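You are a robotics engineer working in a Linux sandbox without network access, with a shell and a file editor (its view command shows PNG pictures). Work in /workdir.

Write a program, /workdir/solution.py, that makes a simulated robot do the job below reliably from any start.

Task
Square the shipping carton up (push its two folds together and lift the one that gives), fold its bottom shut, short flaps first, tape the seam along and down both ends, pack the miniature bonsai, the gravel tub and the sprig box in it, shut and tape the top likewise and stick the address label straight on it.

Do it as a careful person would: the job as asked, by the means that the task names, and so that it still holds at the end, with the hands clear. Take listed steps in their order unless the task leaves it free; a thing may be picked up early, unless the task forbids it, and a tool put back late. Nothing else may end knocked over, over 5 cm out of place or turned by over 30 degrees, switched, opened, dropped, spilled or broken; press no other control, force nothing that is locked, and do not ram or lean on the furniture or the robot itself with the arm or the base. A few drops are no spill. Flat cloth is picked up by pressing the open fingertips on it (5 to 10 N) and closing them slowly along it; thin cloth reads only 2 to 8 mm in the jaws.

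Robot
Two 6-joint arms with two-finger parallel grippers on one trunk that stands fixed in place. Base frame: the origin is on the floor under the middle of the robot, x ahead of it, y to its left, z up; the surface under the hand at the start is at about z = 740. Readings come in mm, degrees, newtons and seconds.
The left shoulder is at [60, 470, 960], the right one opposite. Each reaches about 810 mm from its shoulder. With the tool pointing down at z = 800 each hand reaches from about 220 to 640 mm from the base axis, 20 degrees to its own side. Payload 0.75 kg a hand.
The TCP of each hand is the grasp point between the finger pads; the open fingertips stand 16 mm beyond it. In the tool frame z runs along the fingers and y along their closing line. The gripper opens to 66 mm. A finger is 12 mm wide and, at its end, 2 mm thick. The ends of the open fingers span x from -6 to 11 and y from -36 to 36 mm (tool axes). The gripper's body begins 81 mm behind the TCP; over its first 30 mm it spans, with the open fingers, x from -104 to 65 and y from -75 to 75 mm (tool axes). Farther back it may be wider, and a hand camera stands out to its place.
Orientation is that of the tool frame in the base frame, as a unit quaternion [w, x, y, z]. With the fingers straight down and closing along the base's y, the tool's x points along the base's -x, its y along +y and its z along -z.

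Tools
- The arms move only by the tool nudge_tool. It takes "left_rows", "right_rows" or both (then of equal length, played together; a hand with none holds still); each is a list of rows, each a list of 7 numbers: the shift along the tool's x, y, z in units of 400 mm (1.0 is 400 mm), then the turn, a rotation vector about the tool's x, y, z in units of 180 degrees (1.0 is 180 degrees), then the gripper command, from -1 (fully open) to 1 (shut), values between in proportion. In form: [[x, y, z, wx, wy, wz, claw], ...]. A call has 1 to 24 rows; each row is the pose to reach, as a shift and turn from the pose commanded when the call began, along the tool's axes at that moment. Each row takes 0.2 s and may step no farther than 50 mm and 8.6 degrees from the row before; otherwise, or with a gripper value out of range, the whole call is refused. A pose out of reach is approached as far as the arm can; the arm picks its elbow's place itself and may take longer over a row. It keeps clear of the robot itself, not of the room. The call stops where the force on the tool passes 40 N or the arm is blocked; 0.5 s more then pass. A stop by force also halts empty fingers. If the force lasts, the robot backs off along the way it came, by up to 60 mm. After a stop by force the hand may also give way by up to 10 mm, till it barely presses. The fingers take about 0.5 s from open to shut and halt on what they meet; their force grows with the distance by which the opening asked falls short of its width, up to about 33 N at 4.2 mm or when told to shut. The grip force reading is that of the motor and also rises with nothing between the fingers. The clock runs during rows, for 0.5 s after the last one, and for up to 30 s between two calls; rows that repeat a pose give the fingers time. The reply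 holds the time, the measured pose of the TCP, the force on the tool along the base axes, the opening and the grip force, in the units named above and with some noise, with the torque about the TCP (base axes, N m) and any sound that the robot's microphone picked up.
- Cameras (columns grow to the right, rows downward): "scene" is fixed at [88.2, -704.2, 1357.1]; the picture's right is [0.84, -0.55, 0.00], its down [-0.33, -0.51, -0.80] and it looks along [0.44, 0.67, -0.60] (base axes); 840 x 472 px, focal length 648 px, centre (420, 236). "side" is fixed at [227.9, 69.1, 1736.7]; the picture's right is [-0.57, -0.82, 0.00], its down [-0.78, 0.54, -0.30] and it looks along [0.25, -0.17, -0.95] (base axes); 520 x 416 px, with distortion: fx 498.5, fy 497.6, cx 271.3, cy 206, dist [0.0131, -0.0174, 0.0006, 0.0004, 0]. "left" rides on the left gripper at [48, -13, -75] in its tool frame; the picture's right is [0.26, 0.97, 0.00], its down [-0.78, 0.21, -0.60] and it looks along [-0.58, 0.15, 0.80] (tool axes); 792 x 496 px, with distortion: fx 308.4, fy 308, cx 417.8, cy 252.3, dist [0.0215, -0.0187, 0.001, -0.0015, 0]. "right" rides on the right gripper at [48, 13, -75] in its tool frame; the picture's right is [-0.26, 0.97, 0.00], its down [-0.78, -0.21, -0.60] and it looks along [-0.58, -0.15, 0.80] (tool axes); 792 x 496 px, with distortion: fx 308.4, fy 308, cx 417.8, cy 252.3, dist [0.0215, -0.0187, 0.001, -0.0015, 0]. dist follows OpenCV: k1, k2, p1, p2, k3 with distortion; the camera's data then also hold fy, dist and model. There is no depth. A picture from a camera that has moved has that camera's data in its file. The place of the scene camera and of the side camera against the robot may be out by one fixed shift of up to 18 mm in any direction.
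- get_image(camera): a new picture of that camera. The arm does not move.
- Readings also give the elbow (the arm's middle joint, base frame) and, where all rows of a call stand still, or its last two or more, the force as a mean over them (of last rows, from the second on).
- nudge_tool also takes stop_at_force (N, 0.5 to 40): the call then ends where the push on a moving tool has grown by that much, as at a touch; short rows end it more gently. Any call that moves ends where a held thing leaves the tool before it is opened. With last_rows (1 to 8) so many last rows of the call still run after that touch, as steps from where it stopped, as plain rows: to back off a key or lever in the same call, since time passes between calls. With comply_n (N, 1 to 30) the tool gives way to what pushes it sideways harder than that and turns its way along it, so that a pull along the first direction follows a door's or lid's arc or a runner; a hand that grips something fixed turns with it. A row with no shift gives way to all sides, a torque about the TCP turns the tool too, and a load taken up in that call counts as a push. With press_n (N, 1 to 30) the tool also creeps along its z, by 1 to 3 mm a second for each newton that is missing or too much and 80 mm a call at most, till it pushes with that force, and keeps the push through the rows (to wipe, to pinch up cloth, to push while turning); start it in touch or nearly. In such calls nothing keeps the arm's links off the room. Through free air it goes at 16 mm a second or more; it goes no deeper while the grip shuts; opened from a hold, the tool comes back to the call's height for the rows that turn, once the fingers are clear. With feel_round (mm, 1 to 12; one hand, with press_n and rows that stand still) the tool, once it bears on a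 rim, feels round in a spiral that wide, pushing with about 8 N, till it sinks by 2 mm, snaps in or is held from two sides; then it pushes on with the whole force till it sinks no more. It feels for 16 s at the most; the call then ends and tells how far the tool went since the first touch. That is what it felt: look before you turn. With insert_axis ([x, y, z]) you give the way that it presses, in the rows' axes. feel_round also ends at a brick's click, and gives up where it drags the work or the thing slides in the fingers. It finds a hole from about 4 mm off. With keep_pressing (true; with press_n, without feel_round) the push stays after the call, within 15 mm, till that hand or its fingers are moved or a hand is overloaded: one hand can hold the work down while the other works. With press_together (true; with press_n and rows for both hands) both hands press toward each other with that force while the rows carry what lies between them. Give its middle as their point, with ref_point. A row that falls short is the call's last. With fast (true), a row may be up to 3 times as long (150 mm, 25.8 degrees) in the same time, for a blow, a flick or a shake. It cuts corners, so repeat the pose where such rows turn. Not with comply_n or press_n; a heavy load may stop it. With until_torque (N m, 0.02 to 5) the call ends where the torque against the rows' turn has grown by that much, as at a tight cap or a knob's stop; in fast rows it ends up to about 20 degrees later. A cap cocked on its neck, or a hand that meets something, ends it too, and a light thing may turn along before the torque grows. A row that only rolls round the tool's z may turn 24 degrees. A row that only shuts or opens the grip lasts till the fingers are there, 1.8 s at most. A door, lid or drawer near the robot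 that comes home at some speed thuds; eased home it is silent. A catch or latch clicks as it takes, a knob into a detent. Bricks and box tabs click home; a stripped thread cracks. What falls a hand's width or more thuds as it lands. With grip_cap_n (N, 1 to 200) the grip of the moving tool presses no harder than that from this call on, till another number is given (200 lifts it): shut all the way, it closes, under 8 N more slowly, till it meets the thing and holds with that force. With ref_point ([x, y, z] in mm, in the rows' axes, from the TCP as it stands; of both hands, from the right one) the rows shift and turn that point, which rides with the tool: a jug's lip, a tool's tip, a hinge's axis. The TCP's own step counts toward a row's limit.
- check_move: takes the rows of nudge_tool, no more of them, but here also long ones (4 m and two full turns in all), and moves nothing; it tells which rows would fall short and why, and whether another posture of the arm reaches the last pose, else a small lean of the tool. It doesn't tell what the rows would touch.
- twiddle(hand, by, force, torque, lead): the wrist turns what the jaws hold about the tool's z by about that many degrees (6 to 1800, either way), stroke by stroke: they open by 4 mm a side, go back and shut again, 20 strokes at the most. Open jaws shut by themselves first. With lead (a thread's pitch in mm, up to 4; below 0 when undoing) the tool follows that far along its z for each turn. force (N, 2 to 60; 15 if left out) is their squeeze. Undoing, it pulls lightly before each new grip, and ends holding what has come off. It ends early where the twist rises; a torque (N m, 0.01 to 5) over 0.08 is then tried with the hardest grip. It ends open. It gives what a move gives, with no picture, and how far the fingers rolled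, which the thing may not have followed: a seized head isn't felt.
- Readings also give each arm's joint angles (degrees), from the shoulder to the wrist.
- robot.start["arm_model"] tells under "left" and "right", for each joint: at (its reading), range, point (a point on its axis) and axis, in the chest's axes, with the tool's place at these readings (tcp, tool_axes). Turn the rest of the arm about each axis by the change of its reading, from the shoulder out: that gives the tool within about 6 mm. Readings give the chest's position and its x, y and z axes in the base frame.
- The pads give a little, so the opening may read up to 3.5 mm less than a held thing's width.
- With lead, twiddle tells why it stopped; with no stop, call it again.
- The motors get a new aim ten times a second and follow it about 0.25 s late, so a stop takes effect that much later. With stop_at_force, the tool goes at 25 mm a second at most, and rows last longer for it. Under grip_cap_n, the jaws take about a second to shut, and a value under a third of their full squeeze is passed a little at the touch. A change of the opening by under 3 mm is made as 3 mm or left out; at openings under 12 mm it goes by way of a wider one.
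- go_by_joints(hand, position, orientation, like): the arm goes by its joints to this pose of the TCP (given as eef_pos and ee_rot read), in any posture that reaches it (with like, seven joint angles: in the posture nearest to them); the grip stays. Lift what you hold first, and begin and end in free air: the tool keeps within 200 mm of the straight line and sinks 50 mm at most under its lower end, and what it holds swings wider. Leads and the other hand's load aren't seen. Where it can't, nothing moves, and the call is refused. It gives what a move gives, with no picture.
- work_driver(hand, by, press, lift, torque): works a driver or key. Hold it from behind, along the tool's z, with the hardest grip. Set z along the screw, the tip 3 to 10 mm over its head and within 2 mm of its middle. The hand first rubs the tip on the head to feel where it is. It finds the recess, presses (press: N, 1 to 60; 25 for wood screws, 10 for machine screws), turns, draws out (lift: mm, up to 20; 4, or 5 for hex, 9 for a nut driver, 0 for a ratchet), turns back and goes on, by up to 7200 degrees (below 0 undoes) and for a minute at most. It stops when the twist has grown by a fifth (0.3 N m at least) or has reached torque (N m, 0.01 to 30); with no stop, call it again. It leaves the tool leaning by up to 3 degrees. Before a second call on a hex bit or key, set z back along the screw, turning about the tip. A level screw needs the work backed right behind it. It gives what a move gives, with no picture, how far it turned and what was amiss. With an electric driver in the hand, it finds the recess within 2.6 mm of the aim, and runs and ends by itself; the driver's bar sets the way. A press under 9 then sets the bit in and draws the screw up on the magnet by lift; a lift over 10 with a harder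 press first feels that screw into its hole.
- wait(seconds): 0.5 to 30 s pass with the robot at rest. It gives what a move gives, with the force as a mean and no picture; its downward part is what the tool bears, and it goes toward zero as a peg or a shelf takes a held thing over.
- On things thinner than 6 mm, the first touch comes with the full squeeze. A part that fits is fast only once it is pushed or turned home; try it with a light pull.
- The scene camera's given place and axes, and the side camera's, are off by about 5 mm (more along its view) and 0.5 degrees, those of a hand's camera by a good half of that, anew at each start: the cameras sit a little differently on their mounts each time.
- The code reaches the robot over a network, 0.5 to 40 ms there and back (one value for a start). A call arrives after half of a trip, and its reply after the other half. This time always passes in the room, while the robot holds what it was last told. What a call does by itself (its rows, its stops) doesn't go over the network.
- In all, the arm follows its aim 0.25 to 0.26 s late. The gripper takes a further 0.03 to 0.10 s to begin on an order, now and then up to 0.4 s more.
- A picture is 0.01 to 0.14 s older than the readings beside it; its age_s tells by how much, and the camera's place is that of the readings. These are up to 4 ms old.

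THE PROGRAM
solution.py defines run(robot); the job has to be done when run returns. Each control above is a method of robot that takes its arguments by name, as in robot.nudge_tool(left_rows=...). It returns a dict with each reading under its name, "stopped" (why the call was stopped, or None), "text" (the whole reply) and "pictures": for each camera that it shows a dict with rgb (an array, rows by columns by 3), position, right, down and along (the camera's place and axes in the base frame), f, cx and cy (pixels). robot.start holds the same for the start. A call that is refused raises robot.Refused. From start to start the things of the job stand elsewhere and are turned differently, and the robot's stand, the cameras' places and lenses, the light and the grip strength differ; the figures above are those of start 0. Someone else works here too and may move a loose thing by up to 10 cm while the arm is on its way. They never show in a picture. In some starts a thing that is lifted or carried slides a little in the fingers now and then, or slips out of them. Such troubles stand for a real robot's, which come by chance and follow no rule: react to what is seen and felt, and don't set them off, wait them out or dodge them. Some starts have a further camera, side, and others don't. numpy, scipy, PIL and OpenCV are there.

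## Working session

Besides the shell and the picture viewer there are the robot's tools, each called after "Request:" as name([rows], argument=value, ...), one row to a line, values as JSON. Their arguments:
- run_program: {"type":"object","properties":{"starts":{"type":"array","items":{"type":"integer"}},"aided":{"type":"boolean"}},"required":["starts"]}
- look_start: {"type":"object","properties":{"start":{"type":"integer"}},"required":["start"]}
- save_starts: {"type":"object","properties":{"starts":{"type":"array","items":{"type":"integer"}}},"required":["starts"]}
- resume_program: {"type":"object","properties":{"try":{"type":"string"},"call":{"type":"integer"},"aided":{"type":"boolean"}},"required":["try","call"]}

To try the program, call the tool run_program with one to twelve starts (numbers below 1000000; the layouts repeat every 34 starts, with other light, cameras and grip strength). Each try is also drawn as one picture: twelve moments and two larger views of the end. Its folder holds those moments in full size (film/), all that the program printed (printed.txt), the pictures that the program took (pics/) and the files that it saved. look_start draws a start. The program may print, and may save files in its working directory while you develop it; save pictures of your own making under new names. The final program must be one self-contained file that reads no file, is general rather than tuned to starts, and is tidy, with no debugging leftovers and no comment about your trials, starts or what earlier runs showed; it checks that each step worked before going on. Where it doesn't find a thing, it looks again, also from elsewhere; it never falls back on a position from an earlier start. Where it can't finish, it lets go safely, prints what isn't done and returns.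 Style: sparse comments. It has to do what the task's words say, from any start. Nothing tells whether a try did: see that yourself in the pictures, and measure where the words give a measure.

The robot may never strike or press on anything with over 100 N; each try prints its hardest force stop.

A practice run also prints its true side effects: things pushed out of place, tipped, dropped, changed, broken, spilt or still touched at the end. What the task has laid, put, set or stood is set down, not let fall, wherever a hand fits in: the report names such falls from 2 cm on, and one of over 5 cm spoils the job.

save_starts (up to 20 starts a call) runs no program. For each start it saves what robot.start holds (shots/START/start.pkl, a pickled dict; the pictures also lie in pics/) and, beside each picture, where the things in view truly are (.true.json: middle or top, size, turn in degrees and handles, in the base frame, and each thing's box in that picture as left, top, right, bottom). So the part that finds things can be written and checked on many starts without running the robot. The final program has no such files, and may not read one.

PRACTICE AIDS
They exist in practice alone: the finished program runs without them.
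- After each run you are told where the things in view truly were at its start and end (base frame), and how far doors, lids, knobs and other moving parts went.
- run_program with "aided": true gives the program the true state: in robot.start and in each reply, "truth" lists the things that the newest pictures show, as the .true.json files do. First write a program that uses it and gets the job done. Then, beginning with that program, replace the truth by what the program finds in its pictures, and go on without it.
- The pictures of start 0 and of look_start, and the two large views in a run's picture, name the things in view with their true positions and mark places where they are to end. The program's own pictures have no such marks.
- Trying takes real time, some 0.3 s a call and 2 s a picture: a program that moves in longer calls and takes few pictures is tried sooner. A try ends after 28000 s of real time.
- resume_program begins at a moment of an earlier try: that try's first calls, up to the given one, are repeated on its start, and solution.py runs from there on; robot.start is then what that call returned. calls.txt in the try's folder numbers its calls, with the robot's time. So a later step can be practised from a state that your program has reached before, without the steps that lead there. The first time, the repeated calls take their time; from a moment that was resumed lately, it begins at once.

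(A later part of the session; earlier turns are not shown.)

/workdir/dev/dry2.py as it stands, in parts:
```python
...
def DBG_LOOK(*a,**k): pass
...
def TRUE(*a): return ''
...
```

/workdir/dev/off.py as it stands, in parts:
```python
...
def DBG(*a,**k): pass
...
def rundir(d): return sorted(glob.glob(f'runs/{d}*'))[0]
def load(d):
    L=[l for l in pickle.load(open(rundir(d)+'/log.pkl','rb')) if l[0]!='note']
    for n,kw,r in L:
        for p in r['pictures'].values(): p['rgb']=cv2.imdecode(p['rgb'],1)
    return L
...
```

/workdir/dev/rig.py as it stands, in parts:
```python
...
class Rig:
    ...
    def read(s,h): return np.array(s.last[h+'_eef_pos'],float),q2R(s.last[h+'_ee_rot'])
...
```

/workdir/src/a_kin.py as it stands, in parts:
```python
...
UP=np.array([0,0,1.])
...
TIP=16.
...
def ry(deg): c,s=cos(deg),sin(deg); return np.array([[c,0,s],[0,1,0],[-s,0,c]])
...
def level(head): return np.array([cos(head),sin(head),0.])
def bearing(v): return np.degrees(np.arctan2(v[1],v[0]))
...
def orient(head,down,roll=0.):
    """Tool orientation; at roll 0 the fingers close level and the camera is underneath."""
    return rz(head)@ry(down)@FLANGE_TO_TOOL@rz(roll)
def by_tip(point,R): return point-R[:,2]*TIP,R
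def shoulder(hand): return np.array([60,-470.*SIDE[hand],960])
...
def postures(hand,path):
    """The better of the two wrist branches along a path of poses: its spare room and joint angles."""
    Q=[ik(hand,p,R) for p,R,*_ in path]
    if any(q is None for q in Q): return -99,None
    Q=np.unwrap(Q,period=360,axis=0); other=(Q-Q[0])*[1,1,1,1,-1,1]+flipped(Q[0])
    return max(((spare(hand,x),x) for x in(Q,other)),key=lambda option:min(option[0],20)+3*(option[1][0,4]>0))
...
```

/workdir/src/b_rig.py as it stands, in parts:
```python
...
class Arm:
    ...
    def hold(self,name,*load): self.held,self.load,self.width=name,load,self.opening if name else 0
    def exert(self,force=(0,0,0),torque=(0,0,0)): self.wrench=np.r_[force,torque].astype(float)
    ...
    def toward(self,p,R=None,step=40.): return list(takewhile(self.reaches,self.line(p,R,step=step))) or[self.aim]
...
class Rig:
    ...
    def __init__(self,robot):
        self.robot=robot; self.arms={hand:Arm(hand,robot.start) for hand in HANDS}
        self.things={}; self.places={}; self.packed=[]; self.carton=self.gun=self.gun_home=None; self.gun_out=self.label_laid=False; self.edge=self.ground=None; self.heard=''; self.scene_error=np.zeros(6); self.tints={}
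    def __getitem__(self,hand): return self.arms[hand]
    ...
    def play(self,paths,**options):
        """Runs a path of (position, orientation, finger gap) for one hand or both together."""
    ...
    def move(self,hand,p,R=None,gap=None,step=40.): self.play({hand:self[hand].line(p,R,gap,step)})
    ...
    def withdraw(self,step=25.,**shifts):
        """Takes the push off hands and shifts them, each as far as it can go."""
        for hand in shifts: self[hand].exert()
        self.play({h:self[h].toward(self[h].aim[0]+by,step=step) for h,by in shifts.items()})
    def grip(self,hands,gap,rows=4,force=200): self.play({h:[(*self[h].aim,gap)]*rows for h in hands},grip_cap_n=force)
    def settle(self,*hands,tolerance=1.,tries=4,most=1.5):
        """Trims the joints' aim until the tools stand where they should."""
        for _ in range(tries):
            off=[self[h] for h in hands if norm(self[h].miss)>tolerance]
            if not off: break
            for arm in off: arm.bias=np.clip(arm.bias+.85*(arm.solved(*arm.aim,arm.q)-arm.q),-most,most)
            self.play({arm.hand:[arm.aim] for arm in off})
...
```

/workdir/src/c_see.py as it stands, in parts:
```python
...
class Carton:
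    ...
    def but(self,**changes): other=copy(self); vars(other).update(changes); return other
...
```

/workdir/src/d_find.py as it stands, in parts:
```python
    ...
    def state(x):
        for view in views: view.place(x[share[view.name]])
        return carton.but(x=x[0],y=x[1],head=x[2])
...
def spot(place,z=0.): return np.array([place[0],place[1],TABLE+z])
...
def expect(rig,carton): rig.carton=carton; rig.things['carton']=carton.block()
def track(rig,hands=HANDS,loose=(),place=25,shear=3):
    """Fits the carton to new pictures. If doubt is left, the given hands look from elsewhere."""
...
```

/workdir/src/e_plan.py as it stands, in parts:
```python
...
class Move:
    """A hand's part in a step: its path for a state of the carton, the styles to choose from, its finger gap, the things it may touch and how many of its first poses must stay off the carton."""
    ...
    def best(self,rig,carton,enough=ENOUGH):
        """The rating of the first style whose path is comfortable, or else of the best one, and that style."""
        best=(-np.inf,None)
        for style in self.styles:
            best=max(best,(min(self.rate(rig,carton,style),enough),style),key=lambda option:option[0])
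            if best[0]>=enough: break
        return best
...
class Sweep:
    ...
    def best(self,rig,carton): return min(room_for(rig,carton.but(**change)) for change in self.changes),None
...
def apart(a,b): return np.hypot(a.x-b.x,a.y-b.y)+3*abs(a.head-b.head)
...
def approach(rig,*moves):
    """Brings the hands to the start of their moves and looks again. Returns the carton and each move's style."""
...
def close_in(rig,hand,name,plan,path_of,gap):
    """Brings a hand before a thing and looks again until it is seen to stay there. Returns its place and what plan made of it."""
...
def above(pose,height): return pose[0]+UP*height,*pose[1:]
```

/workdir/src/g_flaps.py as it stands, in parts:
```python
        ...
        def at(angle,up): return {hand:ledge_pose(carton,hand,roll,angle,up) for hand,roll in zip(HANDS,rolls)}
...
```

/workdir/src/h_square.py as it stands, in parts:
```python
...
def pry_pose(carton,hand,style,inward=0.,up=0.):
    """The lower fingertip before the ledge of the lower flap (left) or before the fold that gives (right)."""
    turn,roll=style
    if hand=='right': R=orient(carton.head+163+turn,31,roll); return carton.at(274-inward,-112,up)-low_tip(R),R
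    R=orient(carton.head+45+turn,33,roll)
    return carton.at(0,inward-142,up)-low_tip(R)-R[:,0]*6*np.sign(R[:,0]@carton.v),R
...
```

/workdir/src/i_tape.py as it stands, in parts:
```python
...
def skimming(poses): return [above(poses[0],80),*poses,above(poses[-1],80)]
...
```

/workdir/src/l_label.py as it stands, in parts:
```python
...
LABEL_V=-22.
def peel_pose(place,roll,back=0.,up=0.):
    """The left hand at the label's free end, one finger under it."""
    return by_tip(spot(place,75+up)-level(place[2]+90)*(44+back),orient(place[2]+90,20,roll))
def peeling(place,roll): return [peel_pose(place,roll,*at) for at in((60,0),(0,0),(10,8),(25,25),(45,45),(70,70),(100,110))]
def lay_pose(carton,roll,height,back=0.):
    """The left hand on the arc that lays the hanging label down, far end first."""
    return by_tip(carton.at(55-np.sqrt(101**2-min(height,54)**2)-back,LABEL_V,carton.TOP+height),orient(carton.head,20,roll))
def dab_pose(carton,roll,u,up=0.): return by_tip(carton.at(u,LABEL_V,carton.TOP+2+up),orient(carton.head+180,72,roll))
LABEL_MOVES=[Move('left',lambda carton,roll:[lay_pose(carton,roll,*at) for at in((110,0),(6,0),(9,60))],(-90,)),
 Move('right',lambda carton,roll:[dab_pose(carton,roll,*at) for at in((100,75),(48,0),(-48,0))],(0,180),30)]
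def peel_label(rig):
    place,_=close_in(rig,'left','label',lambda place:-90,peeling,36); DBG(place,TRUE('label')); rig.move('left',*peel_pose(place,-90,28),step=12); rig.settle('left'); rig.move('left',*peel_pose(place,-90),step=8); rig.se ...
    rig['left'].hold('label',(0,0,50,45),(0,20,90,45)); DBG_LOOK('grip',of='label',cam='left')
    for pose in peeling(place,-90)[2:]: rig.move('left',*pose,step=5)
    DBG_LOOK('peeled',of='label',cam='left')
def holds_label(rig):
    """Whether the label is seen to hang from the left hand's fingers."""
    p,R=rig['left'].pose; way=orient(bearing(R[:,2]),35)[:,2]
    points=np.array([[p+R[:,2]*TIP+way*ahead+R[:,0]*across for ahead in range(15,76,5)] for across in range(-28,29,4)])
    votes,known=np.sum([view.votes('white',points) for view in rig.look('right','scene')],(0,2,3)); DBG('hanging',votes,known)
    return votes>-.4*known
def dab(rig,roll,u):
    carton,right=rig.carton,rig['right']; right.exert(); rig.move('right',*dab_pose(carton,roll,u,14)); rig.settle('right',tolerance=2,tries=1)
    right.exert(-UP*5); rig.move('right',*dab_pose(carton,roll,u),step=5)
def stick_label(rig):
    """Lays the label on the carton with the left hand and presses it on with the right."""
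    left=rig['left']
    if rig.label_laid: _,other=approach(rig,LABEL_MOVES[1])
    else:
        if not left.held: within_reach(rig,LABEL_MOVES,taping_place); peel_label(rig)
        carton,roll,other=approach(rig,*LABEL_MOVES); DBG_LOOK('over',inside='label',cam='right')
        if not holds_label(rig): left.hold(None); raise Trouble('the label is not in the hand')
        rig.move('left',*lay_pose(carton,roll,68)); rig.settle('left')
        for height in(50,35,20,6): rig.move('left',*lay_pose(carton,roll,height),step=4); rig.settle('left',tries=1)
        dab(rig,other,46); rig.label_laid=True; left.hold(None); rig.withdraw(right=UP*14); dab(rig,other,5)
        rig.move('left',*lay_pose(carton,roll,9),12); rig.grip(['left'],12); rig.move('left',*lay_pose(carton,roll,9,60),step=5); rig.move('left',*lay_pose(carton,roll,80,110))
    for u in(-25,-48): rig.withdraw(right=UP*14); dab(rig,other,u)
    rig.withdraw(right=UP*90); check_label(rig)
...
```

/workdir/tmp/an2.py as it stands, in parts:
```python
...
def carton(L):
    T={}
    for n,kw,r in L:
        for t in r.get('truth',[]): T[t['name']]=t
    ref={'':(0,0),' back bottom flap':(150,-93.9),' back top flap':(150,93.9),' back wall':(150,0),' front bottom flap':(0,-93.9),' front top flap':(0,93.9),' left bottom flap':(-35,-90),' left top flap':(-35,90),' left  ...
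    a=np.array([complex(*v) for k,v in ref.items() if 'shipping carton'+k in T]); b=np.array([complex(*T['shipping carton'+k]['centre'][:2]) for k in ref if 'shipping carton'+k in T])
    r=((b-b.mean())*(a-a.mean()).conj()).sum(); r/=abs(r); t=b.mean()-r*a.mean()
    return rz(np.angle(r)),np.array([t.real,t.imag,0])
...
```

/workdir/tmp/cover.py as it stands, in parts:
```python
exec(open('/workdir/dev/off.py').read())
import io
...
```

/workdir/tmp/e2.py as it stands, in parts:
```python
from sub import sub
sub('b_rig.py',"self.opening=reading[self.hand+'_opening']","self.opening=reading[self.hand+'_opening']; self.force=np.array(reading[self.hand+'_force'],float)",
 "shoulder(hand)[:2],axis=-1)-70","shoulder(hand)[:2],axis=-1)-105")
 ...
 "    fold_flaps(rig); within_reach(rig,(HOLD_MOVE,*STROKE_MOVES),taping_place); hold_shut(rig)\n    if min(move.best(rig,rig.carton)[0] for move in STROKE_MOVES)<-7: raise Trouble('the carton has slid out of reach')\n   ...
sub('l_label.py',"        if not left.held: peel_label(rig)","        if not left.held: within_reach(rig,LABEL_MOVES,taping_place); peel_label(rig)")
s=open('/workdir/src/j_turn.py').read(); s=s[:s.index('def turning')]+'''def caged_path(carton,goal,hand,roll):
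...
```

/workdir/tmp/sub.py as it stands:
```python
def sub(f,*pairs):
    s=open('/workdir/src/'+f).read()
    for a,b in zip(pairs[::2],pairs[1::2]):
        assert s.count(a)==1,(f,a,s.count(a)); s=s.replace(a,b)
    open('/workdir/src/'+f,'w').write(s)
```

```bash
cd /workdir && cat src/a_kin.py | sed -n 1,130p; cat > tmp/q1.py <<'E'
exec(open('/workdir/dev/off.py').read())
L=pickle.load(open(rundir('103_start44')+'/log.pkl','rb'))
for k in (1086,1089,1094,1099,1101,1102,1105): print(k,L[k][2]['left_joint angles'],L[k][2]['text'][:200].replace('\n',' '))
place=np.array([640,111,-65.])
for p in peeling(place,-90): print(p[0].round(), postures('left',[p]))
E
python3 tmp/q1.py
```

```text
"""Builds, packs, tapes and labels a shipping carton with two arms. Millimetres, degrees and newtons throughout."""
import re
from contextlib import suppress
from copy import copy
from functools import partial
from itertools import product, takewhile

import cv2
import numpy as np
from scipy.spatial.transform import Rotation

HANDS=('left','right')
SIDE={'left':-1,'right':1}
OTHER={'left':'right','right':'left'}
TABLE=740.
UP=np.array([0,0,1.])
Q_LOW=np.array([-175,-104,2,-175,-105,-175.])
Q_HIGH=np.array([175,70,155,175,126,175.])
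STIFFNESS=np.array([72,160,136,100,60,20.])
FLANGE_TO_TOOL=np.array([[0,0,1.],[0,1,0],[-1,0,0]])
WRIST=199.6
TIP=16.
norm=np.linalg.norm

class Trouble(Exception):
    """A step did not go as planned."""

#: Geometry and kinematics
def sin(deg): return np.sin(np.radians(deg))
def cos(deg): return np.cos(np.radians(deg))
def rx(deg): c,s=cos(deg),sin(deg); return np.array([[1,0,0],[0,c,-s],[0,s,c]])
def ry(deg): c,s=cos(deg),sin(deg); return np.array([[c,0,s],[0,1,0],[-s,0,c]])
def rz(deg): c,s=cos(deg),sin(deg); return np.array([[c,-s,0],[s,c,0],[0,0,1]])
def spin(vector): return Rotation.from_rotvec(vector,degrees=True).as_matrix()
def spin_of(R): return Rotation.from_matrix(R).as_rotvec(degrees=True)
def wrap(deg,period=360): return (deg+period/2)%period-period/2
def unit(v): return np.asarray(v,float)/norm(v,axis=-1,keepdims=True)
def level(head): return np.array([cos(head),sin(head),0.])
def bearing(v): return np.degrees(np.arctan2(v[1],v[0]))
def cross(a,b): return a[...,[1,2,0]]*b[...,[2,0,1]]-a[...,[2,0,1]]*b[...,[1,2,0]]
def frame(z,y):
    z=unit(z); y=unit(y-z*(y@z))
    return np.stack([cross(y,z),y,z],1)
def orient(head,down,roll=0.):
    """Tool orientation; at roll 0 the fingers close level and the camera is underneath."""
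    return rz(head)@ry(down)@FLANGE_TO_TOOL@rz(roll)
def by_tip(point,R): return point-R[:,2]*TIP,R
def shoulder(hand): return np.array([60,-470.*SIDE[hand],960])
def chain(hand,q):
    """TCP, tool axes, and a point on and the direction of each joint axis."""
    s=SIDE[hand]; base=shoulder(hand); waist=rz(s*q[0]); upper=waist@ry(q[1]); fore=upper@ry(q[2]-90)
    elbow=base+upper@[60,0,300]; wrist=elbow+fore[:,0]*300; flange=fore@rx(s*q[3])@ry(q[4])
    axes=np.array([s*UP,upper[:,1],upper[:,1],s*fore[:,0],flange[:,1],s*flange[:,0]])
    return wrist+flange[:,0]*WRIST,flange@rx(s*q[5])@FLANGE_TO_TOOL,np.array([base,base,elbow,wrist,wrist,wrist]),axes
def fk(hand,q): return chain(hand,q)[:2]
def mounted(hand,error,p,R): M=spin(error[3:]); return shoulder(hand)+M@(p-shoulder(hand))+error[:3],M@R
def chains(hand,Q):
    """Elbows, wrists, TCPs and tool axes of many postures at once."""
    s=SIDE[hand]
    def about(axis,deg): return Rotation.from_rotvec(deg[:,None]*np.eye(3)[axis],degrees=True).as_matrix()
    upper=about(2,s*Q[:,0])@about(1,Q[:,1]); fore=upper@about(1,Q[:,2]-90)
    elbow=shoulder(hand)+upper@[60,0,300]; wrist=elbow+fore[...,0]*300
    flange=fore@about(0,s*Q[:,3])@about(1,Q[:,4])@about(0,s*Q[:,5])
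    return elbow,wrist,wrist+flange[...,0]*WRIST,flange@FLANGE_TO_TOOL
def ik(hand,p,R,near=None):
    s=SIDE[hand]; wrist=p-R[:,2]*WRIST-shoulder(hand); r=np.hypot(*wrist[:2]); span=norm(wrist); upper=np.hypot(60,300)
    if not 60<span<upper+299: return None
    lean=np.arctan2(r,wrist[2])-np.arccos((upper**2+span**2-300**2)/(2*upper*span))
    pitch=np.degrees(np.arctan2(upper*np.cos(lean)-wrist[2],r-upper*np.sin(lean)))
    q2=np.degrees(lean-np.arctan2(60,300)); M=(rz(bearing(wrist))@ry(pitch)).T@R@FLANGE_TO_TOOL.T
    hand_angles=np.degrees([s*np.arctan2(M[1,0],-M[2,0]),np.arccos(np.clip(M[0,0],-1,1)),s*np.arctan2(M[0,1],M[0,2])])
    q=np.array([s*bearing(wrist),q2,pitch-q2+90,*hand_angles])
    if near is None: return q
    options=np.array([q,flipped(q)]); options[:,3::2]=near[3::2]+wrap(options[:,3::2]-near[3::2])
    return options[np.abs(options-near).sum(1).argmin()]
def flipped(q): return np.array([*q[:3],wrap(q[3]+180),-q[4],wrap(q[5]+180)])
def jacobian(hand,q):
    p,_,points,axes=chain(hand,q)
    return np.vstack([cross(axes,p-points).T/1000,axes.T])
def slack(hand,q):
    """How far each joint sags under the arm's weight, and how far friction makes it trail."""
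    p,_,points,axes=chain(hand,q); base,elbow,wrist=points[1:4]; load=np.zeros(6)
    for mass,centre,n in((.8,base+.68*(elbow-base),2),(.75,elbow+.6*(wrist-elbow),3),(.95,(wrist+p)/2,6)):
        load[:n]+=(cross(centre-points[:n],-UP*mass*.00981)*axes[:n]).sum(1)
    return load*[0,.135,.15,.3,.15,0],np.array([.21,.2+.05*abs(load[1]),.42,.1,.1,.22])
def hand_balls(hand,gap):
    """Spheres (x, y, z, radius) that cover the gripper, in tool axes."""
    fingers=[(0,s*(gap/2+y),z,r) for s in(-1,1) for y,z,r in((1,12,6),(4,0,11),(8,-18,17),(12,-40,24),(12,-62,26))]
    rail=[(x,y,-85,18) for x in(-17,17) for y in(-60,-30,0,30,60)]
    body=[(-5,0,-115,42),(0,0,-160,42),(0,0,-200,45),(-90,0,-113,35),(-55,0,-110,25),(50,13*SIDE[hand],-85,25)]
    return np.array(fingers+rail+body,float)
def arm_balls(hand,Q,gap,load=()):
    elbow,wrist,p,R=chains(hand,np.atleast_2d(Q)); balls=np.vstack([hand_balls(hand,gap),*load]); t=np.linspace(0,.85,5)[:,None]
    centres=[p[:,None]+balls[:,:3]@R.transpose(0,2,1),elbow[:,None]+(wrist-elbow)[:,None]*t,shoulder(hand)+(elbow-shoulder(hand))[:,None]*t[2:]]
    return np.concatenate(centres,1),np.r_[balls[:,3],[40]*5,[50]*3]
def spare(hand,Q):
    """Least room to the joint limits, the wrist's singularity, full stretch and the robot's trunk."""
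    Q=np.atleast_2d(Q); centres,radii=arm_balls(hand,Q,66); stretch=norm(chains(hand,Q)[1]-shoulder(hand),axis=1).max()
    trunk=(np.maximum(centres[...,0]-174,centres[...,2]-846)-radii).min()+6
    lean=np.abs(Q[:,4:5])*np.c_[cos(Q[:,3]),sin(Q[:,3])]; bend=norm(np.linspace(lean,np.vstack([lean[1:],lean[-1]]),6),axis=-1)
    return min((Q-Q_LOW).min(),(Q_HIGH-Q).min(),bend.min()-10,(592-stretch)*.7,trunk)
def postures(hand,path):
    """The better of the two wrist branches along a path of poses: its spare room and joint angles."""
    Q=[ik(hand,p,R) for p,R,*_ in path]
    if any(q is None for q in Q): return -99,None
    Q=np.unwrap(Q,period=360,axis=0); other=(Q-Q[0])*[1,1,1,1,-1,1]+flipped(Q[0])
    return max(((spare(hand,x),x) for x in(Q,other)),key=lambda option:min(option[0],20)+3*(option[1][0,4]>0))
def block(origin,head,*spans):
    """An obstacle made of boxes, each given by its least and greatest corner."""
    low,high=np.array(spans,float).transpose(1,0,2)
    return np.array(origin,float),rz(head),(low+high)/2,(high-low)/2
def block_gap(thing,points):
    origin,R,centres,halves=thing; beyond=np.abs(((points-origin)@R)[...,None,:]-centres)-halves
    return (norm(np.maximum(beyond,0),axis=-1)+np.minimum(beyond.max(-1),0)).min(-1)
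1086 [58.5, 69.4, 0.0, 44.1, -74.1, 75.8, -161.2] t: 1250.5 left_eef_pos: [532.4, 55.0, 822.1] left_ee_rot: [-0.486, 0.683, -0.453, 0.305] left_force: [-4.7, 6.2, 1.9] left_torque: [-0.07, -0.04, 0.08] left_opening: 36.0 left_grasp_force: 0.1 left_jo
1089 [55.5, 70.2, 0.0, 41.2, -75.0, 73.4, -163.9] t: 1251.8 left_eef_pos: [561.8, 66.5, 829.8] left_ee_rot: [-0.486, 0.68, -0.453, 0.31] left_force: [-4.6, 6.3, 3.5] left_torque: [-0.02, -0.01, 0.04] left_opening: 36.0 left_grasp_force: 0.1 left_join
1094 [52.6, 70.4, 0.0, 36.8, -75.6, 71.4, -167.0] t: 1255.9 left_eef_pos: [592.4, 76.4, 852.6] left_ee_rot: [-0.485, 0.68, -0.444, 0.324] left_force: [-4.9, 5.5, 1.9] left_torque: [0.01, -0.03, 0.03] left_opening: 36.0 left_grasp_force: 0.0 left_join
1099 [52.7, 70.4, 0.0, 36.5, -75.7, 71.4, -166.8] t: 1260.1 left_eef_pos: [591.9, 74.4, 854.0] left_ee_rot: [-0.484, 0.68, -0.442, 0.328] left_force: [-1.5, 2.1, 1.4] left_torque: [0.0, 0.03, 0.03] left_opening: 0.0 left_grasp_force: 19.9 left_joint 
1101 [53.6, 70.6, 0.0, 38.8, -75.2, 72.0, -166.3] t: 1261.2 left_eef_pos: [580.4, 74.0, 837.8] left_ee_rot: [-0.487, 0.678, -0.454, 0.312] left_force: [2.9, -2.4, 0.2] left_torque: [0.01, 0.06, -0.1] left_opening: 0.0 left_grasp_force: 20.3 left_join
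1102 [55.1, 69.7, 0.0, 41.7, -74.9, 73.3, -166.2] t: 1262.7 left_eef_pos: [564.4, 70.3, 831.5] left_ee_rot: [-0.492, 0.673, -0.465, 0.298] left_force: [5.1, -8.2, -4.0] left_torque: [-0.01, -0.04, -0.06] left_opening: 0.0 left_grasp_force: 20.3 left_
1105 [62.6, 58.7, 0.0, 47.1, -72.0, 82.0, -169.1] t: 1269.0 left_eef_pos: [497.0, 36.9, 916.9] left_ee_rot: [-0.495, 0.674, -0.461, 0.299] left_force: [0.8, -1.5, -2.7] left_torque: [-0.03, -0.08, -0.06] left_opening: 0.0 left_grasp_force: 20.7 left_
[532.  61. 820.] (np.float64(1.2639806344692914), array([[  58.3,   68.7,   45.7,  -74.1,   76. , -158.7]]))
[586.  86. 820.] (np.float64(-2.135987347577853), array([[  52.4,   72.1,   38.6,  -74.9,   71.8, -163.9]]))
[577.  82. 828.] (np.float64(-0.24150882404724427), array([[  53.4,   70.2,   40.9,  -74.8,   72.5, -163.3]]))
[564.  75. 845.] (np.float64(2.933703723818425), array([[  54.8,   67.1,   44. ,  -74.3,   73.9, -163. ]]))
[546.  67. 865.] (np.float64(6.304009472692883), array([[  56.8,   63.7,   46.9,  -73.6,   75.8, -162.9]]))
[523.  56. 890.] (np.float64(9.867460578246963), array([[  59.3,   60.1,   49.1,  -72.6,   78.4, -163.6]]))
[496.  44. 930.] (np.float64(13.684863222822582), array([[ 62.3,  55.9,  49.6, 108.7, -82.3,  13.7]]))
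```

```bash
cd /workdir && cat > tmp/q2.py <<'E'
exec(open('/workdir/dev/off.py').read())
import json,glob
def pp(place,pitch,turn,back=0.,up=0.): return by_tip(spot(place,75+up)-level(place[2]+90)*(44+back),orient(place[2]+90,pitch,-90)@ry(turn))
def rate(place,pitch,turn):
    path=[pp(place,pitch,turn,*at) for at in((60,0),(0,0),(25,25),(100,110))]
    return postures('left',path)[0]
P=[]
for s in range(34):
    T=json.load(open(glob.glob(f'shots/{s}/pics/*scene.true.json')[0])); T=T['things'] if isinstance(T,dict) else T
    t=[t for t in T if 'label' in t['name'] and 'feeder' not in t['name']]
    if not t: print(s,'none'); continue
    t=t[0]; place=np.array([*t['centre'][:2],t['yaw']]); P.append(place)
    print(s,place.round(),*['%d'%rate(place,p,0) for p in(20,28,36,45)],'|',*['%d'%rate(place,20,t) for t in(-30,-15,15,30)])
rng=np.random.default_rng(0); res=[]
for place in P:
    for k in range(15):
        a=rng.uniform(0,360); q=place+level(a)*rng.uniform(50,100)
        res.append([rate(q,20,0)>1.5,max(rate(q,p,0) for p in(20,28,36))>1.5,max(rate(q,p,0) for p in(20,28,36,45))>1.5,max(rate(q,p,t) for p in(20,28,36) for t in(0,-20,20,-35,35))>1.5])
print(np.mean(res,0))
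E
python3 tmp/q2.py
```

```text
0 [607. 207. -89.] 28 29 21 17 | 15 23 21 18
1 [505. 170. -90.] 3 28 22 23 | 12 1 1 8
2 [555. 170. -90.] 29 31 18 21 | 16 24 21 14
3 [603. 113. -83.] 18 18 22 23 | -9 9 23 19
4 [660. 109. -91.] 16 16 19 18 | -99 7 20 20
5 [578.  71. -73.] 7 10 12 13 | -99 -99 16 21
6 [ 513.  216. -109.] 0 4 8 4 | 0 1 -1 1
7 [555. 220. -90.] 21 24 21 17 | 21 28 12 7
8 [531. 196. -62.] 21 24 20 30 | 0 12 26 20
9 [ 506.  202. -100.] 3 12 15 13 | -1 1 2 0
10 [647. 114. -65.] -2 0 -3 -5 | -99 -99 10 16
11 [605. 270. -90.] 19 22 18 10 | 21 28 13 11
12 [ 597.  153. -120.] 18 10 -3 -9 | 24 21 20 25
13 [536. 313. -61.] 30 33 25 35 | 16 24 26 15
14 [595.  84. -74.] 8 11 13 14 | -99 -10 17 21
15 [660.  99. -98.] 17 20 17 18 | -1 11 20 20
16 [ 572.   60. -103.] 23 25 19 18 | 8 17 21 25
17 [575. 217. -86.] 29 31 18 20 | 17 25 19 13
18 [605. 147. -89.] 23 25 25 23 | 7 17 27 26
19 [599. 128. -83.] 19 20 24 25 | -2 11 24 17
20 [588. 173. -88.] 26 28 25 22 | 12 21 26 20
21 [562. 233. -82.] 29 31 20 23 | 17 25 18 11
22 [ 557.  115. -105.] 25 25 16 11 | 18 25 19 17
23 [598. 164. -89.] 25 27 24 21 | 10 19 28 22
24 [ 585.  114. -114.] 18 15 6 0 | 20 26 21 24
25 [ 587.  261. -111.] 7 10 -2 -8 | 17 9 9 16
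26 [547. 102. -93.] 25 26 28 25 | 9 19 28 23
27 [496.  87. -81.] 3 23 27 29 | 0 1 1 -6
28 [ 589.   32. -102.] 18 20 21 21 | 0 11 22 22
29 [555. 220. -90.] 21 24 21 17 | 21 28 12 7
30 [ 574.  124. -118.] 18 11 1 -3 | 23 23 18 23
31 [673. 162. -81.] 15 15 19 19 | -99 5 20 21
32 [578.  82. -74.] 10 13 15 16 | -99 -5 18 22
33 [558. 158. -83.] 25 27 31 29 | 9 19 29 22
[0.8 0.9 0.9 1. ]
```

```bash
cd /workdir/tmp && cat sub.py && cat > e1.py <<'E'
from sub import sub
sub('l_label.py',
'''def peel_pose(place,roll,back=0.,up=0.):
    """The left hand at the label's free end, one finger under it."""
    return by_tip(spot(place,75+up)-level(place[2]+90)*(44+back),orient(place[2]+90,20,roll))
def peeling(place,roll): return [peel_pose(place,roll,*at) for at in((60,0),(0,0),(10,8),(25,25),(45,45),(70,70),(100,110))]
def lay_pose(carton,roll,height,back=0.):''',
'''def label_grip(head,turn,pitch=20): return orient(head,pitch,-90)@ry(turn)
def peel_pose(place,style,back=0.,up=0.):
    """The left hand at the label's free end, one finger under it."""
    return by_tip(spot(place,75+up)-level(place[2]+90)*(44+back),label_grip(place[2]+90,*style))
def peeling(place,style): return [peel_pose(place,style,*at) for at in((60,0),(0,0),(10,8),(25,25),(45,45),(70,70),(100,110))]
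def peel_style(rig,place): return Move('left',lambda _,style:peeling(place,style),list(product((0,15,-15,30,-30),(20,28))),36,('label',)).best(rig,rig.carton,2.5)[1]
def lay_pose(carton,turn,height,back=0.):''',
'''orient(carton.head,20,roll))''','''label_grip(carton.head,turn))''',
'''LABEL_MOVES=[Move('left',lambda carton,roll:[lay_pose(carton,roll,*at) for at in((110,0),(6,0),(9,60))],(-90,)),
 Move('right',lambda carton,roll:[dab_pose(carton,roll,*at) for at in((100,75),(48,0),(-48,0))],(0,180),30)]''',
'''def lay_move(turn): return Move('left',lambda carton,turn:[lay_pose(carton,turn,*at) for at in((110,0),(6,0),(9,60))],(turn,))
DAB_MOVE=Move('right',lambda carton,roll:[dab_pose(carton,roll,*at) for at in((100,75),(48,0),(-48,0))],(0,180),30)
LABEL_MOVES=[lay_move(0),DAB_MOVE]''',
'''place,_=close_in(rig,'left','label',lambda place:-90,peeling,36); DBG(place,TRUE('label')); rig.move('left',*peel_pose(place,-90,28),step=12); rig.settle('left'); rig.move('left',*peel_pose(place,-90),step=8); rig.settle('left'); rig.grip(['left'],0)
    rig['left'].hold('label',(0,0,50,45),(0,20,90,45)); DBG_LOOK('grip',of='label',cam='left')
    for pose in peeling(place,-90)[2:]''',
'''place,style=close_in(rig,'left','label',partial(peel_style,rig),peeling,36); DBG(place,style,TRUE('label')); rig.move('left',*peel_pose(place,style,28),step=12); rig.settle('left'); rig.move('left',*peel_pose(place,style),step=8); rig.settle('left'); rig.grip(['left'],0)
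    rig.label_turn=style[0]; rig['left'].hold('label',*np.c_[np.array([(0,0,50),(0,20,90)])@ry(style[0]),(45,45)]); DBG_LOOK('grip',of='label',cam='left')
    for pose in peeling(place,style)[2:]''',
'''p,R=rig['left'].pose; way=orient(bearing(R[:,2]),35)[:,2]
    points=np.array([[p+R[:,2]*TIP+way*ahead+R[:,0]*across''',
'''p,R=rig['left'].pose; side,_,along=(R@ry(-rig.label_turn)).T; way=orient(bearing(along),35)[:,2]
    points=np.array([[p+R[:,2]*TIP+way*ahead+side*across''',
'''approach(rig,LABEL_MOVES[1])''','''approach(rig,DAB_MOVE)''',
'''carton,roll,other=approach(rig,*LABEL_MOVES)''','''carton,turn,other=approach(rig,lay_move(rig.label_turn),DAB_MOVE)''')
import re
s=open('../src/l_label.py').read(); s=s.replace('lay_pose(carton,roll','lay_pose(carton,turn'); s=s.replace('_,other=','_,roll=').replace('turn,other=','turn,roll=').replace('dab(rig,other','dab(rig,roll'); open('../src/l_label.py','w').write(s)
sub('b_rig.py','self.gun_out=self.label_laid=False;','self.gun_out=self.label_laid=False; self.label_turn=0;')
E
python3 e1.py; cd ..; grep -n "feeder" src/*.py | cut -c1-200; cat > tmp/q3.py <<'E'
exec(open('/workdir/dev/off.py').read())
import io
class Un(pickle.Unpickler):
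    def persistent_load(s,n): return globals().get(n)
def snap(run,step): return Un(io.BytesIO(pickle.load(open(rundir(run)+'/state.pkl','rb'))[step][1])).load()
import glob
for d in sorted(glob.glob('runs/099_*')+glob.glob('runs/103_*')+glob.glob('runs/097_*')):
    try: rig=snap(d[5:],14)
    except Exception as e: continue
    c=rig.carton; print(d,round(c.x),round(c.y),round(c.head),peel_style(rig,rig.places['label']),[round(lay_move(t).best(rig,c)[0]) for t in(-30,-15,0,15,30)])
E
python3 tmp/q3.py
```

```text
def sub(f,*pairs):
    s=open('/workdir/src/'+f).read()
    for a,b in zip(pairs[::2],pairs[1::2]):
        assert s.count(a)==1,(f,a,s.count(a)); s=s.replace(a,b)
    open('/workdir/src/'+f,'w').write(s)
runs/097_start15 380 -174 -51 (0, 20) [0, 9, 10, -3, 10]
runs/097_start16 376 -166 -48 (0, 20) [-9, -1, 10, -1, 10]
runs/097_start17 380 -173 -51 (0, 20) [0, 9, 10, -3, 10]
runs/097_start18 379 -174 -49 (0, 20) [-4, 5, 10, -3, 10]
runs/097_start19 383 -172 -48 (0, 20) [-1, 7, 10, -3, 10]
runs/097_start20 380 -174 -49 (0, 20) [-3, 5, 10, -3, 10]
runs/097_start21 381 -172 -50 (0, 20) [-1, 8, 10, -3, 10]
runs/099_start14 375 -171 -49 (0, 20) [-8, -2, 10, -2, 10]
runs/099_start22 380 -170 -49 (0, 20) [-3, 5, 10, -2, 10]
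runs/099_start23 379 -170 -49 (0, 20) [-4, 5, 10, -2, 10]
runs/099_start24 375 -167 -48 (0, 20) [-11, -3, 10, -1, 10]
runs/099_start25 381 -170 -48 (0, 20) [-4, 4, 10, -2, 10]
runs/099_start26 379 -169 -47 (0, 20) [-7, 1, 10, -2, 10]
runs/099_start27 378 -171 -50 (0, 20) [-4, 5, 10, -3, 10]
runs/099_start28 385 -174 -50 (0, 20) [2, 10, 10, -4, 10]
runs/103_start29 381 -170 -49 (0, 20) [-2, 6, 10, -2, 10]
runs/103_start30 379 -167 -49 (0, 20) [-5, 4, 10, -2, 10]
runs/103_start33 384 -167 -49 (0, 20) [1, 10, 10, -3, 10]
runs/103_start44 374 -170 -49 (15, 20) [-10, -2, 10, -2, 10]
runs/103_start46 379 -166 -48 (0, 20) [-6, 3, 10, -2, 10]
runs/103_start47 378 -170 -48 (0, 20) [-6, 2, 10, -2, 10]
runs/103_start62 384 -173 -50 (0, 20) [2, 10, 10, -3, 10]
```

```bash
cd /workdir/tmp && cat > e1.py <<'E'
from sub import sub
sub('l_label.py',
'''def peel_style(rig,place): return Move('left',lambda _,style:peeling(place,style),list(product((0,15,-15,30,-30),(20,28))),36,('label',)).best(rig,rig.carton,2.5)[1]
''','',
'''def peel_label(rig):''',
'''def peel_style(rig,place):
    """The turn and pitch of a grip that suits both the feeder and the carton."""
    move=Move('left',lambda _,style:peeling(place,style),gap=36,skip=('label',))
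    return max(product((0,30,-15,15,-30),(20,28)),key=lambda style:min(2.5,move.rate(rig,rig.carton,style),lay_move(style[0]).best(rig,rig.carton)[0]))
def peel_label(rig):''')
E
python3 e1.py; cd ..; python3 tmp/q3.py | grep -v "(0, 20)"; ./bd 99 103_start44 14
```

```text
runs/103_start44 374 -170 -49 (30, 20) [-10, -2, 10, -2, 10]
resume 103_start44 call 1084
```

Request:
resume_program(try="103_start44", call=1084, aided=true)

```text
start 44: the program ran to its end; ended at 1329 s after 68 calls; force stops 0; side effects: none; picture: runs/104_start44/film.png
truly, at the start (base frame, mm): shipping carton middle [461.0, -112.0, 742.0], turned -60.0 degrees; miniature bonsai middle [484.0, 85.0, 783.0], turned 89.0 degrees; shipping carton inside top [418.0, -136.0, 818.0], turned -60.0 degrees; gravel tub middle [493.0, 175.0, 771.0], turned 119.0 degrees; sprig box middle [387.0, 175.0, 757.0], turned -105.0 degrees; address label middle [647.0, 114.0, 815.0], turned -65.0 degrees; shipping carton left bottom flap middle [366.0, -126.0, 748.0], turned to 0.0 degrees (shut 90.0, open 0.0); shipping carton front bottom flap middle [380.0, -158.0, 742.0], turned to 0.0 degrees (shut 90.0, open 0.0); shipping carton left wall middle [444.0, -81.0, 748.0], turned to 2.0 degrees (shut 90.0, open 0.0); shipping carton back bottom flap middle [454.0, -288.0, 751.0], turned to 0.0 degrees (shut 90.0, open 0.0); shipping carton left top flap middle [522.0, -37.0, 748.0], turned to 0.0 degrees (shut 90.0, open 0.0); shipping carton front top flap middle [543.0, -65.0, 742.0], turned to 0.0 degrees (shut 90.0, open 0.0); shipping carton back wall middle [535.0, -242.0, 751.0], turned to 178.0 degrees (shut 90.0, open 0.0); shipping carton right bottom flap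 middle [474.0, -317.0, 744.0], turned to -0.0 degrees (shut 90.0, open 0.0); shipping carton right wall middle [553.0, -273.0, 744.0], turned to 2.0 degrees (shut 90.0, open 0.0); shipping carton back top flap middle [617.0, -196.0, 751.0], turned to 0.0 degrees (shut 90.0, open 0.0)
truly, at the end (base frame, mm): shipping carton middle [437.0, -117.0, 797.0], turned -49.0 degrees; miniature bonsai middle [387.0, -178.0, 786.0], turned -93.0 degrees; shipping carton inside top [380.0, -168.0, 748.0], turned -49.0 degrees; gravel tub middle [431.0, -226.0, 778.0], turned -116.0 degrees; sprig box middle [339.0, -124.0, 765.0], turned 131.0 degrees; address label middle [362.0, -186.0, 856.0], turned -139.0 degrees; shipping carton right top flap middle [428.0, -224.0, 849.0], turned to 90.0 degrees (shut 90.0, open 0.0); shipping carton back top flap middle [351.0, -195.0, 853.0], turned to 90.3 degrees (shut 90.0, open 0.0); shipping carton back wall middle [323.0, -220.0, 797.0], turned to 90.5 degrees (shut 90.0, open 0.0); shipping carton right wall middle [454.0, -253.0, 797.0], turned to 89.5 degrees (shut 90.0, open 0.0); shipping carton front top flap middle [409.0, -143.0, 853.0], turned to 90.3 degrees (shut 90.0, open 0.0); shipping carton left top flap middle [331.0, -113.0, 849.0], turned to 90.0 degrees (shut 90.0, open 0.0); red tape gun middle [542.0, -494.0, 769.0], turned 5.0 degrees; shipping carton back bottom flap middle [351.0, -195.0, 742.0], turned to 90.0 degrees (shut 90.0, open 0.0); shipping carton front bottom flap middle [409.0, -143.0, 742.0], turned to 90.0 degrees (shut 90.0, open 0.0); shipping carton left wall middle [306.0, -85.0, 797.0], turned to 89.5 degrees (shut 90.0, open 0.0)
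truly, parts that move: shipping carton left bottom flap turns from 90 (shut) to 0 (open) degrees: 0 at the start, 0 to 141.5 on the way, 89.7 at the end; shipping carton front bottom flap turns from 90 (shut) to 0 (open) degrees: 0 at the start, -2.7 to 90.3 on the way, 90 at the end; shipping carton left wall turns from 90 (shut) to 0 (open) degrees: 2 at the start, 2 to 135 on the way, 89.5 at the end; shipping carton back bottom flap turns from 90 (shut) to 0 (open) degrees: 0 at the start, -5.9 to 90.3 on the way, 90 at the end; shipping carton left top flap turns from 90 (shut) to 0 (open) degrees: 0 at the start, 0 to 141.2 on the way, 90 at the end; shipping carton front top flap turns from 90 (shut) to 0 (open) degrees: 0 at the start, -45.3 to 90.3 on the way, 90.3 at the end; shipping carton back wall turns from 90 (shut) to 0 (open) degrees: 178 at the start, 45 to 178 on the way, 90.5 at the end; shipping carton right bottom flap turns from 90 (shut) to 0 (open) degrees: -0 at the start, -0 to 141 on the way, 89.7 at the end
```

```bash
cd /workdir && cat > tmp/x_drag.py <<'E'

def dragging(carton,goal,style):
    turn,pitch,roll=style; head=bearing(carton.at(75,0,0)-shoulder('right'))+turn
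    poses=[by_tip(now.at(75,0,12),orient(head+now.head-carton.head,pitch,roll)) for now in(carton.toward(goal,t) for t in np.linspace(0,1,int(apart(carton,goal)/10)+2))]
    return skimming(poses)
def experiment(rig):
    for d,pitch,force in(((-45,0,0),70,7),((-30,30,-6),85,7),((30,-30,8),55,7),((-30,0,-5),70,10)):
        c=rig.carton; goal=c.but(x=c.x+d[0],y=c.y+d[1],head=c.head+d[2])
        move=Move('right',lambda carton,style:dragging(carton,goal,style),list(product((0,),(pitch,),(0,180))),66)
        DBG('rate',move.best(rig,c)); carton,style=approach(rig,move); path=dragging(carton,goal,style)
        rig.move('right',*above(path[1],12)); rig.settle('right'); rig['right'].exert(-UP*force); rig.move('right',*path[1],step=5); DBG_LOOK('pressed')
        rig.play({'right':path[2:-1]}); DBG_LOOK('dragged'); rig.settle('right',tolerance=3,tries=0); rig.withdraw(right=UP*80); expect(rig,goal); track(rig,('right',)); DBG('goal',goal)
E
./bx 103_start32 2 101 tmp/x_drag.py
```

```text
(no output)
```

Request:
resume_program(try="103_start32", call=101, aided=true)

```text
start 32: the program ran to its end; ended at 165 s after 34 calls; force stops 0; side effects: none; picture: runs/105_start32/film.png
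truly, at the start (base frame, mm): miniature bonsai middle [324.0, -3.0, 783.0], turned -133.0 degrees; shipping carton inside top [494.0, -199.0, 818.0], turned -82.0 degrees; gravel tub middle [474.0, 196.0, 771.0], turned -79.0 degrees; sprig box middle [419.0, 4.0, 757.0], turned 110.0 degrees; address label middle [578.0, 82.0, 815.0], turned -74.0 degrees; shipping carton left bottom flap middle [450.0, -169.0, 748.0], turned to 0.0 degrees (shut 90.0, open 0.0); shipping carton front bottom flap middle [451.0, -205.0, 742.0], turned to 0.0 degrees (shut 90.0, open 0.0); label feeder middle [603.0, 89.0, 777.0], turned -74.0 degrees; shipping carton back bottom flap middle [471.0, -353.0, 751.0], turned to 0.0 degrees (shut 90.0, open 0.0); shipping carton left wall middle [539.0, -157.0, 748.0], turned to 2.0 degrees (shut 90.0, open 0.0)
truly, at the end (base frame, mm): shipping carton middle [495.0, -170.0, 742.0], turned -85.0 degrees; miniature bonsai middle [324.0, 288.0, 783.0], turned -107.0 degrees; shipping carton inside top [446.0, -174.0, 818.0], turned -85.0 degrees; gravel tub middle [478.0, 289.0, 771.0], turned -69.0 degrees; sprig box middle [560.0, 226.0, 757.0], turned 167.0 degrees; address label middle [578.0, 82.0, 815.0], turned -74.0 degrees; shipping carton back wall middle [507.0, -319.0, 751.0], turned to 178.0 degrees (shut 90.0, open 0.0); shipping carton left wall middle [492.0, -135.0, 748.0], turned to 2.0 degrees (shut 90.0, open 0.0); shipping carton front bottom flap middle [401.0, -177.0, 742.0], turned to 0.0 degrees (shut 90.0, open 0.0); shipping carton back bottom flap middle [414.0, -327.0, 751.0], turned to 0.0 degrees (shut 90.0, open 0.0); shipping carton left bottom flap middle [403.0, -142.0, 748.0], turned to 0.0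 degrees (shut 90.0, open 0.0); shipping carton right wall middle [510.0, -354.0, 744.0], turned to 2.0 degrees (shut 90.0, open 0.0); shipping carton front top flap middle [589.0, -162.0, 742.0], turned to 0.0 degrees (shut 90.0, open 0.0); label feeder middle [603.0, 89.0, 777.0], turned -74.0 degrees; shipping carton back top flap middle [601.0, -311.0, 751.0], turned to 0.0 degrees (shut 90.0, open 0.0); shipping carton right bottom flap middle [420.0, -361.0, 744.0], turned to -0.0 degrees (shut 90.0, open 0.0)
truly, parts that move: shipping carton left bottom flap turns from 90 (shut) to 0 (open) degrees: 0 at the start, 0 to 0 on the way, 0 at the end; shipping carton front bottom flap turns from 90 (shut) to 0 (open) degrees: 0 at the start, 0 to 0 on the way, 0 at the end; shipping carton back bottom flap turns from 90 (shut) to 0 (open) degrees: 0 at the start, 0 to 0 on the way, 0 at the end; shipping carton left wall turns from 90 (shut) to 0 (open) degrees: 2 at the start, 2 to 2 on the way, 2 at the end; shipping carton right bottom flap turns from 90 (shut) to 0 (open) degrees: -0 at the start, -0 to -0 on the way, -0 at the end; shipping carton back wall turns from 90 (shut) to 0 (open) degrees: 178 at the start, 178 to 178 on the way, 178 at the end; shipping carton right wall turns from 90 (shut) to 0 (open) degrees: 2 at the start, 2 to 2 on the way, 2 at the end; shipping carton right top flap turns from 90 (shut) to 0 (open) degrees: -0 at the start, -0 to -0 on the way, -0 at the end
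```

```bash
cd /workdir && ./out 105 . 200
```

```text
# runs/105_start32
== 2 open the carton #101
101 rate 10,0,70,0
106 track 3 <540,-189,-81.8 s2.5L 0,0,0,0> 94 0.9 |T 544,-192 y-82 t0 lw2
113 pressed l:0,0,0 r:-6.2,-2.6,-0.3 |T 544,-192 y-82 t0 lw2
115 dragged l:0,0,0 r:3.1,-3.2,0 |T 515,-191 y-84 t0 lw2
119 track 3 <508,-189,-83.6 s2.4L 0,0,0,0> 99 0.9 |T 513,-191 y-84 t0 lw2
119 goal <495,-188,-81.8 s2.0L 0,0,0,0>
119 rate 10,0,85,0
123 track 3 <508,-189,-83.6 s2.5L 0,0,0,0> 96 0.8 |T 513,-191 y-84 t0 lw2
129 pressed l:0,0,0 r:-6.6,-3.9,-2.2 |T 513,-191 y-84 t0 lw2
131 dragged l:0,0,0 r:6.4,-11.7,-1.8 |T 496,-170 y-85 t0 lw2
135 track 3 <490,-167,-85.0 s2.5L 0,0,0,0> 95 0.8 |T 495,-170 y-85 t0 lw2
135 goal <478,-159,-89.6 s2.4L 0,0,0,0>
135 rate -150,0,55,0
Traceback (most recent call last):
  File "solution.py", line 741, in approach
    for move,style in zip(moves,styles): go(rig,move.hand,move.path(before,style),move.gap)
                                         ~~^^^^^^^^^^^^^^^^^^^^^^^^^^^^^^^^^^^^^^^^^^^^^^^^
  File "solution.py", line 736, in go
    rig.travel(hand,path[0],gap,path[1:])
    ~~~~~~~~~~^^^^^^^^^^^^^^^^^^^^^^^^^^^
  File "solution.py", line 283, in travel
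    if room<-4: raise Trouble(f'the {hand} hand cannot reach {np.round(pose[0])}')
                ^^^^^^^^^^^^^^^^^^^^^^^^^^^^^^^^^^^^^^^^^^^^^^^^^^^^^^^^^^^^^^^^^^
<run_path>.Trouble: the right hand cannot reach [ 488. -246.  845.]
end 135 None
```

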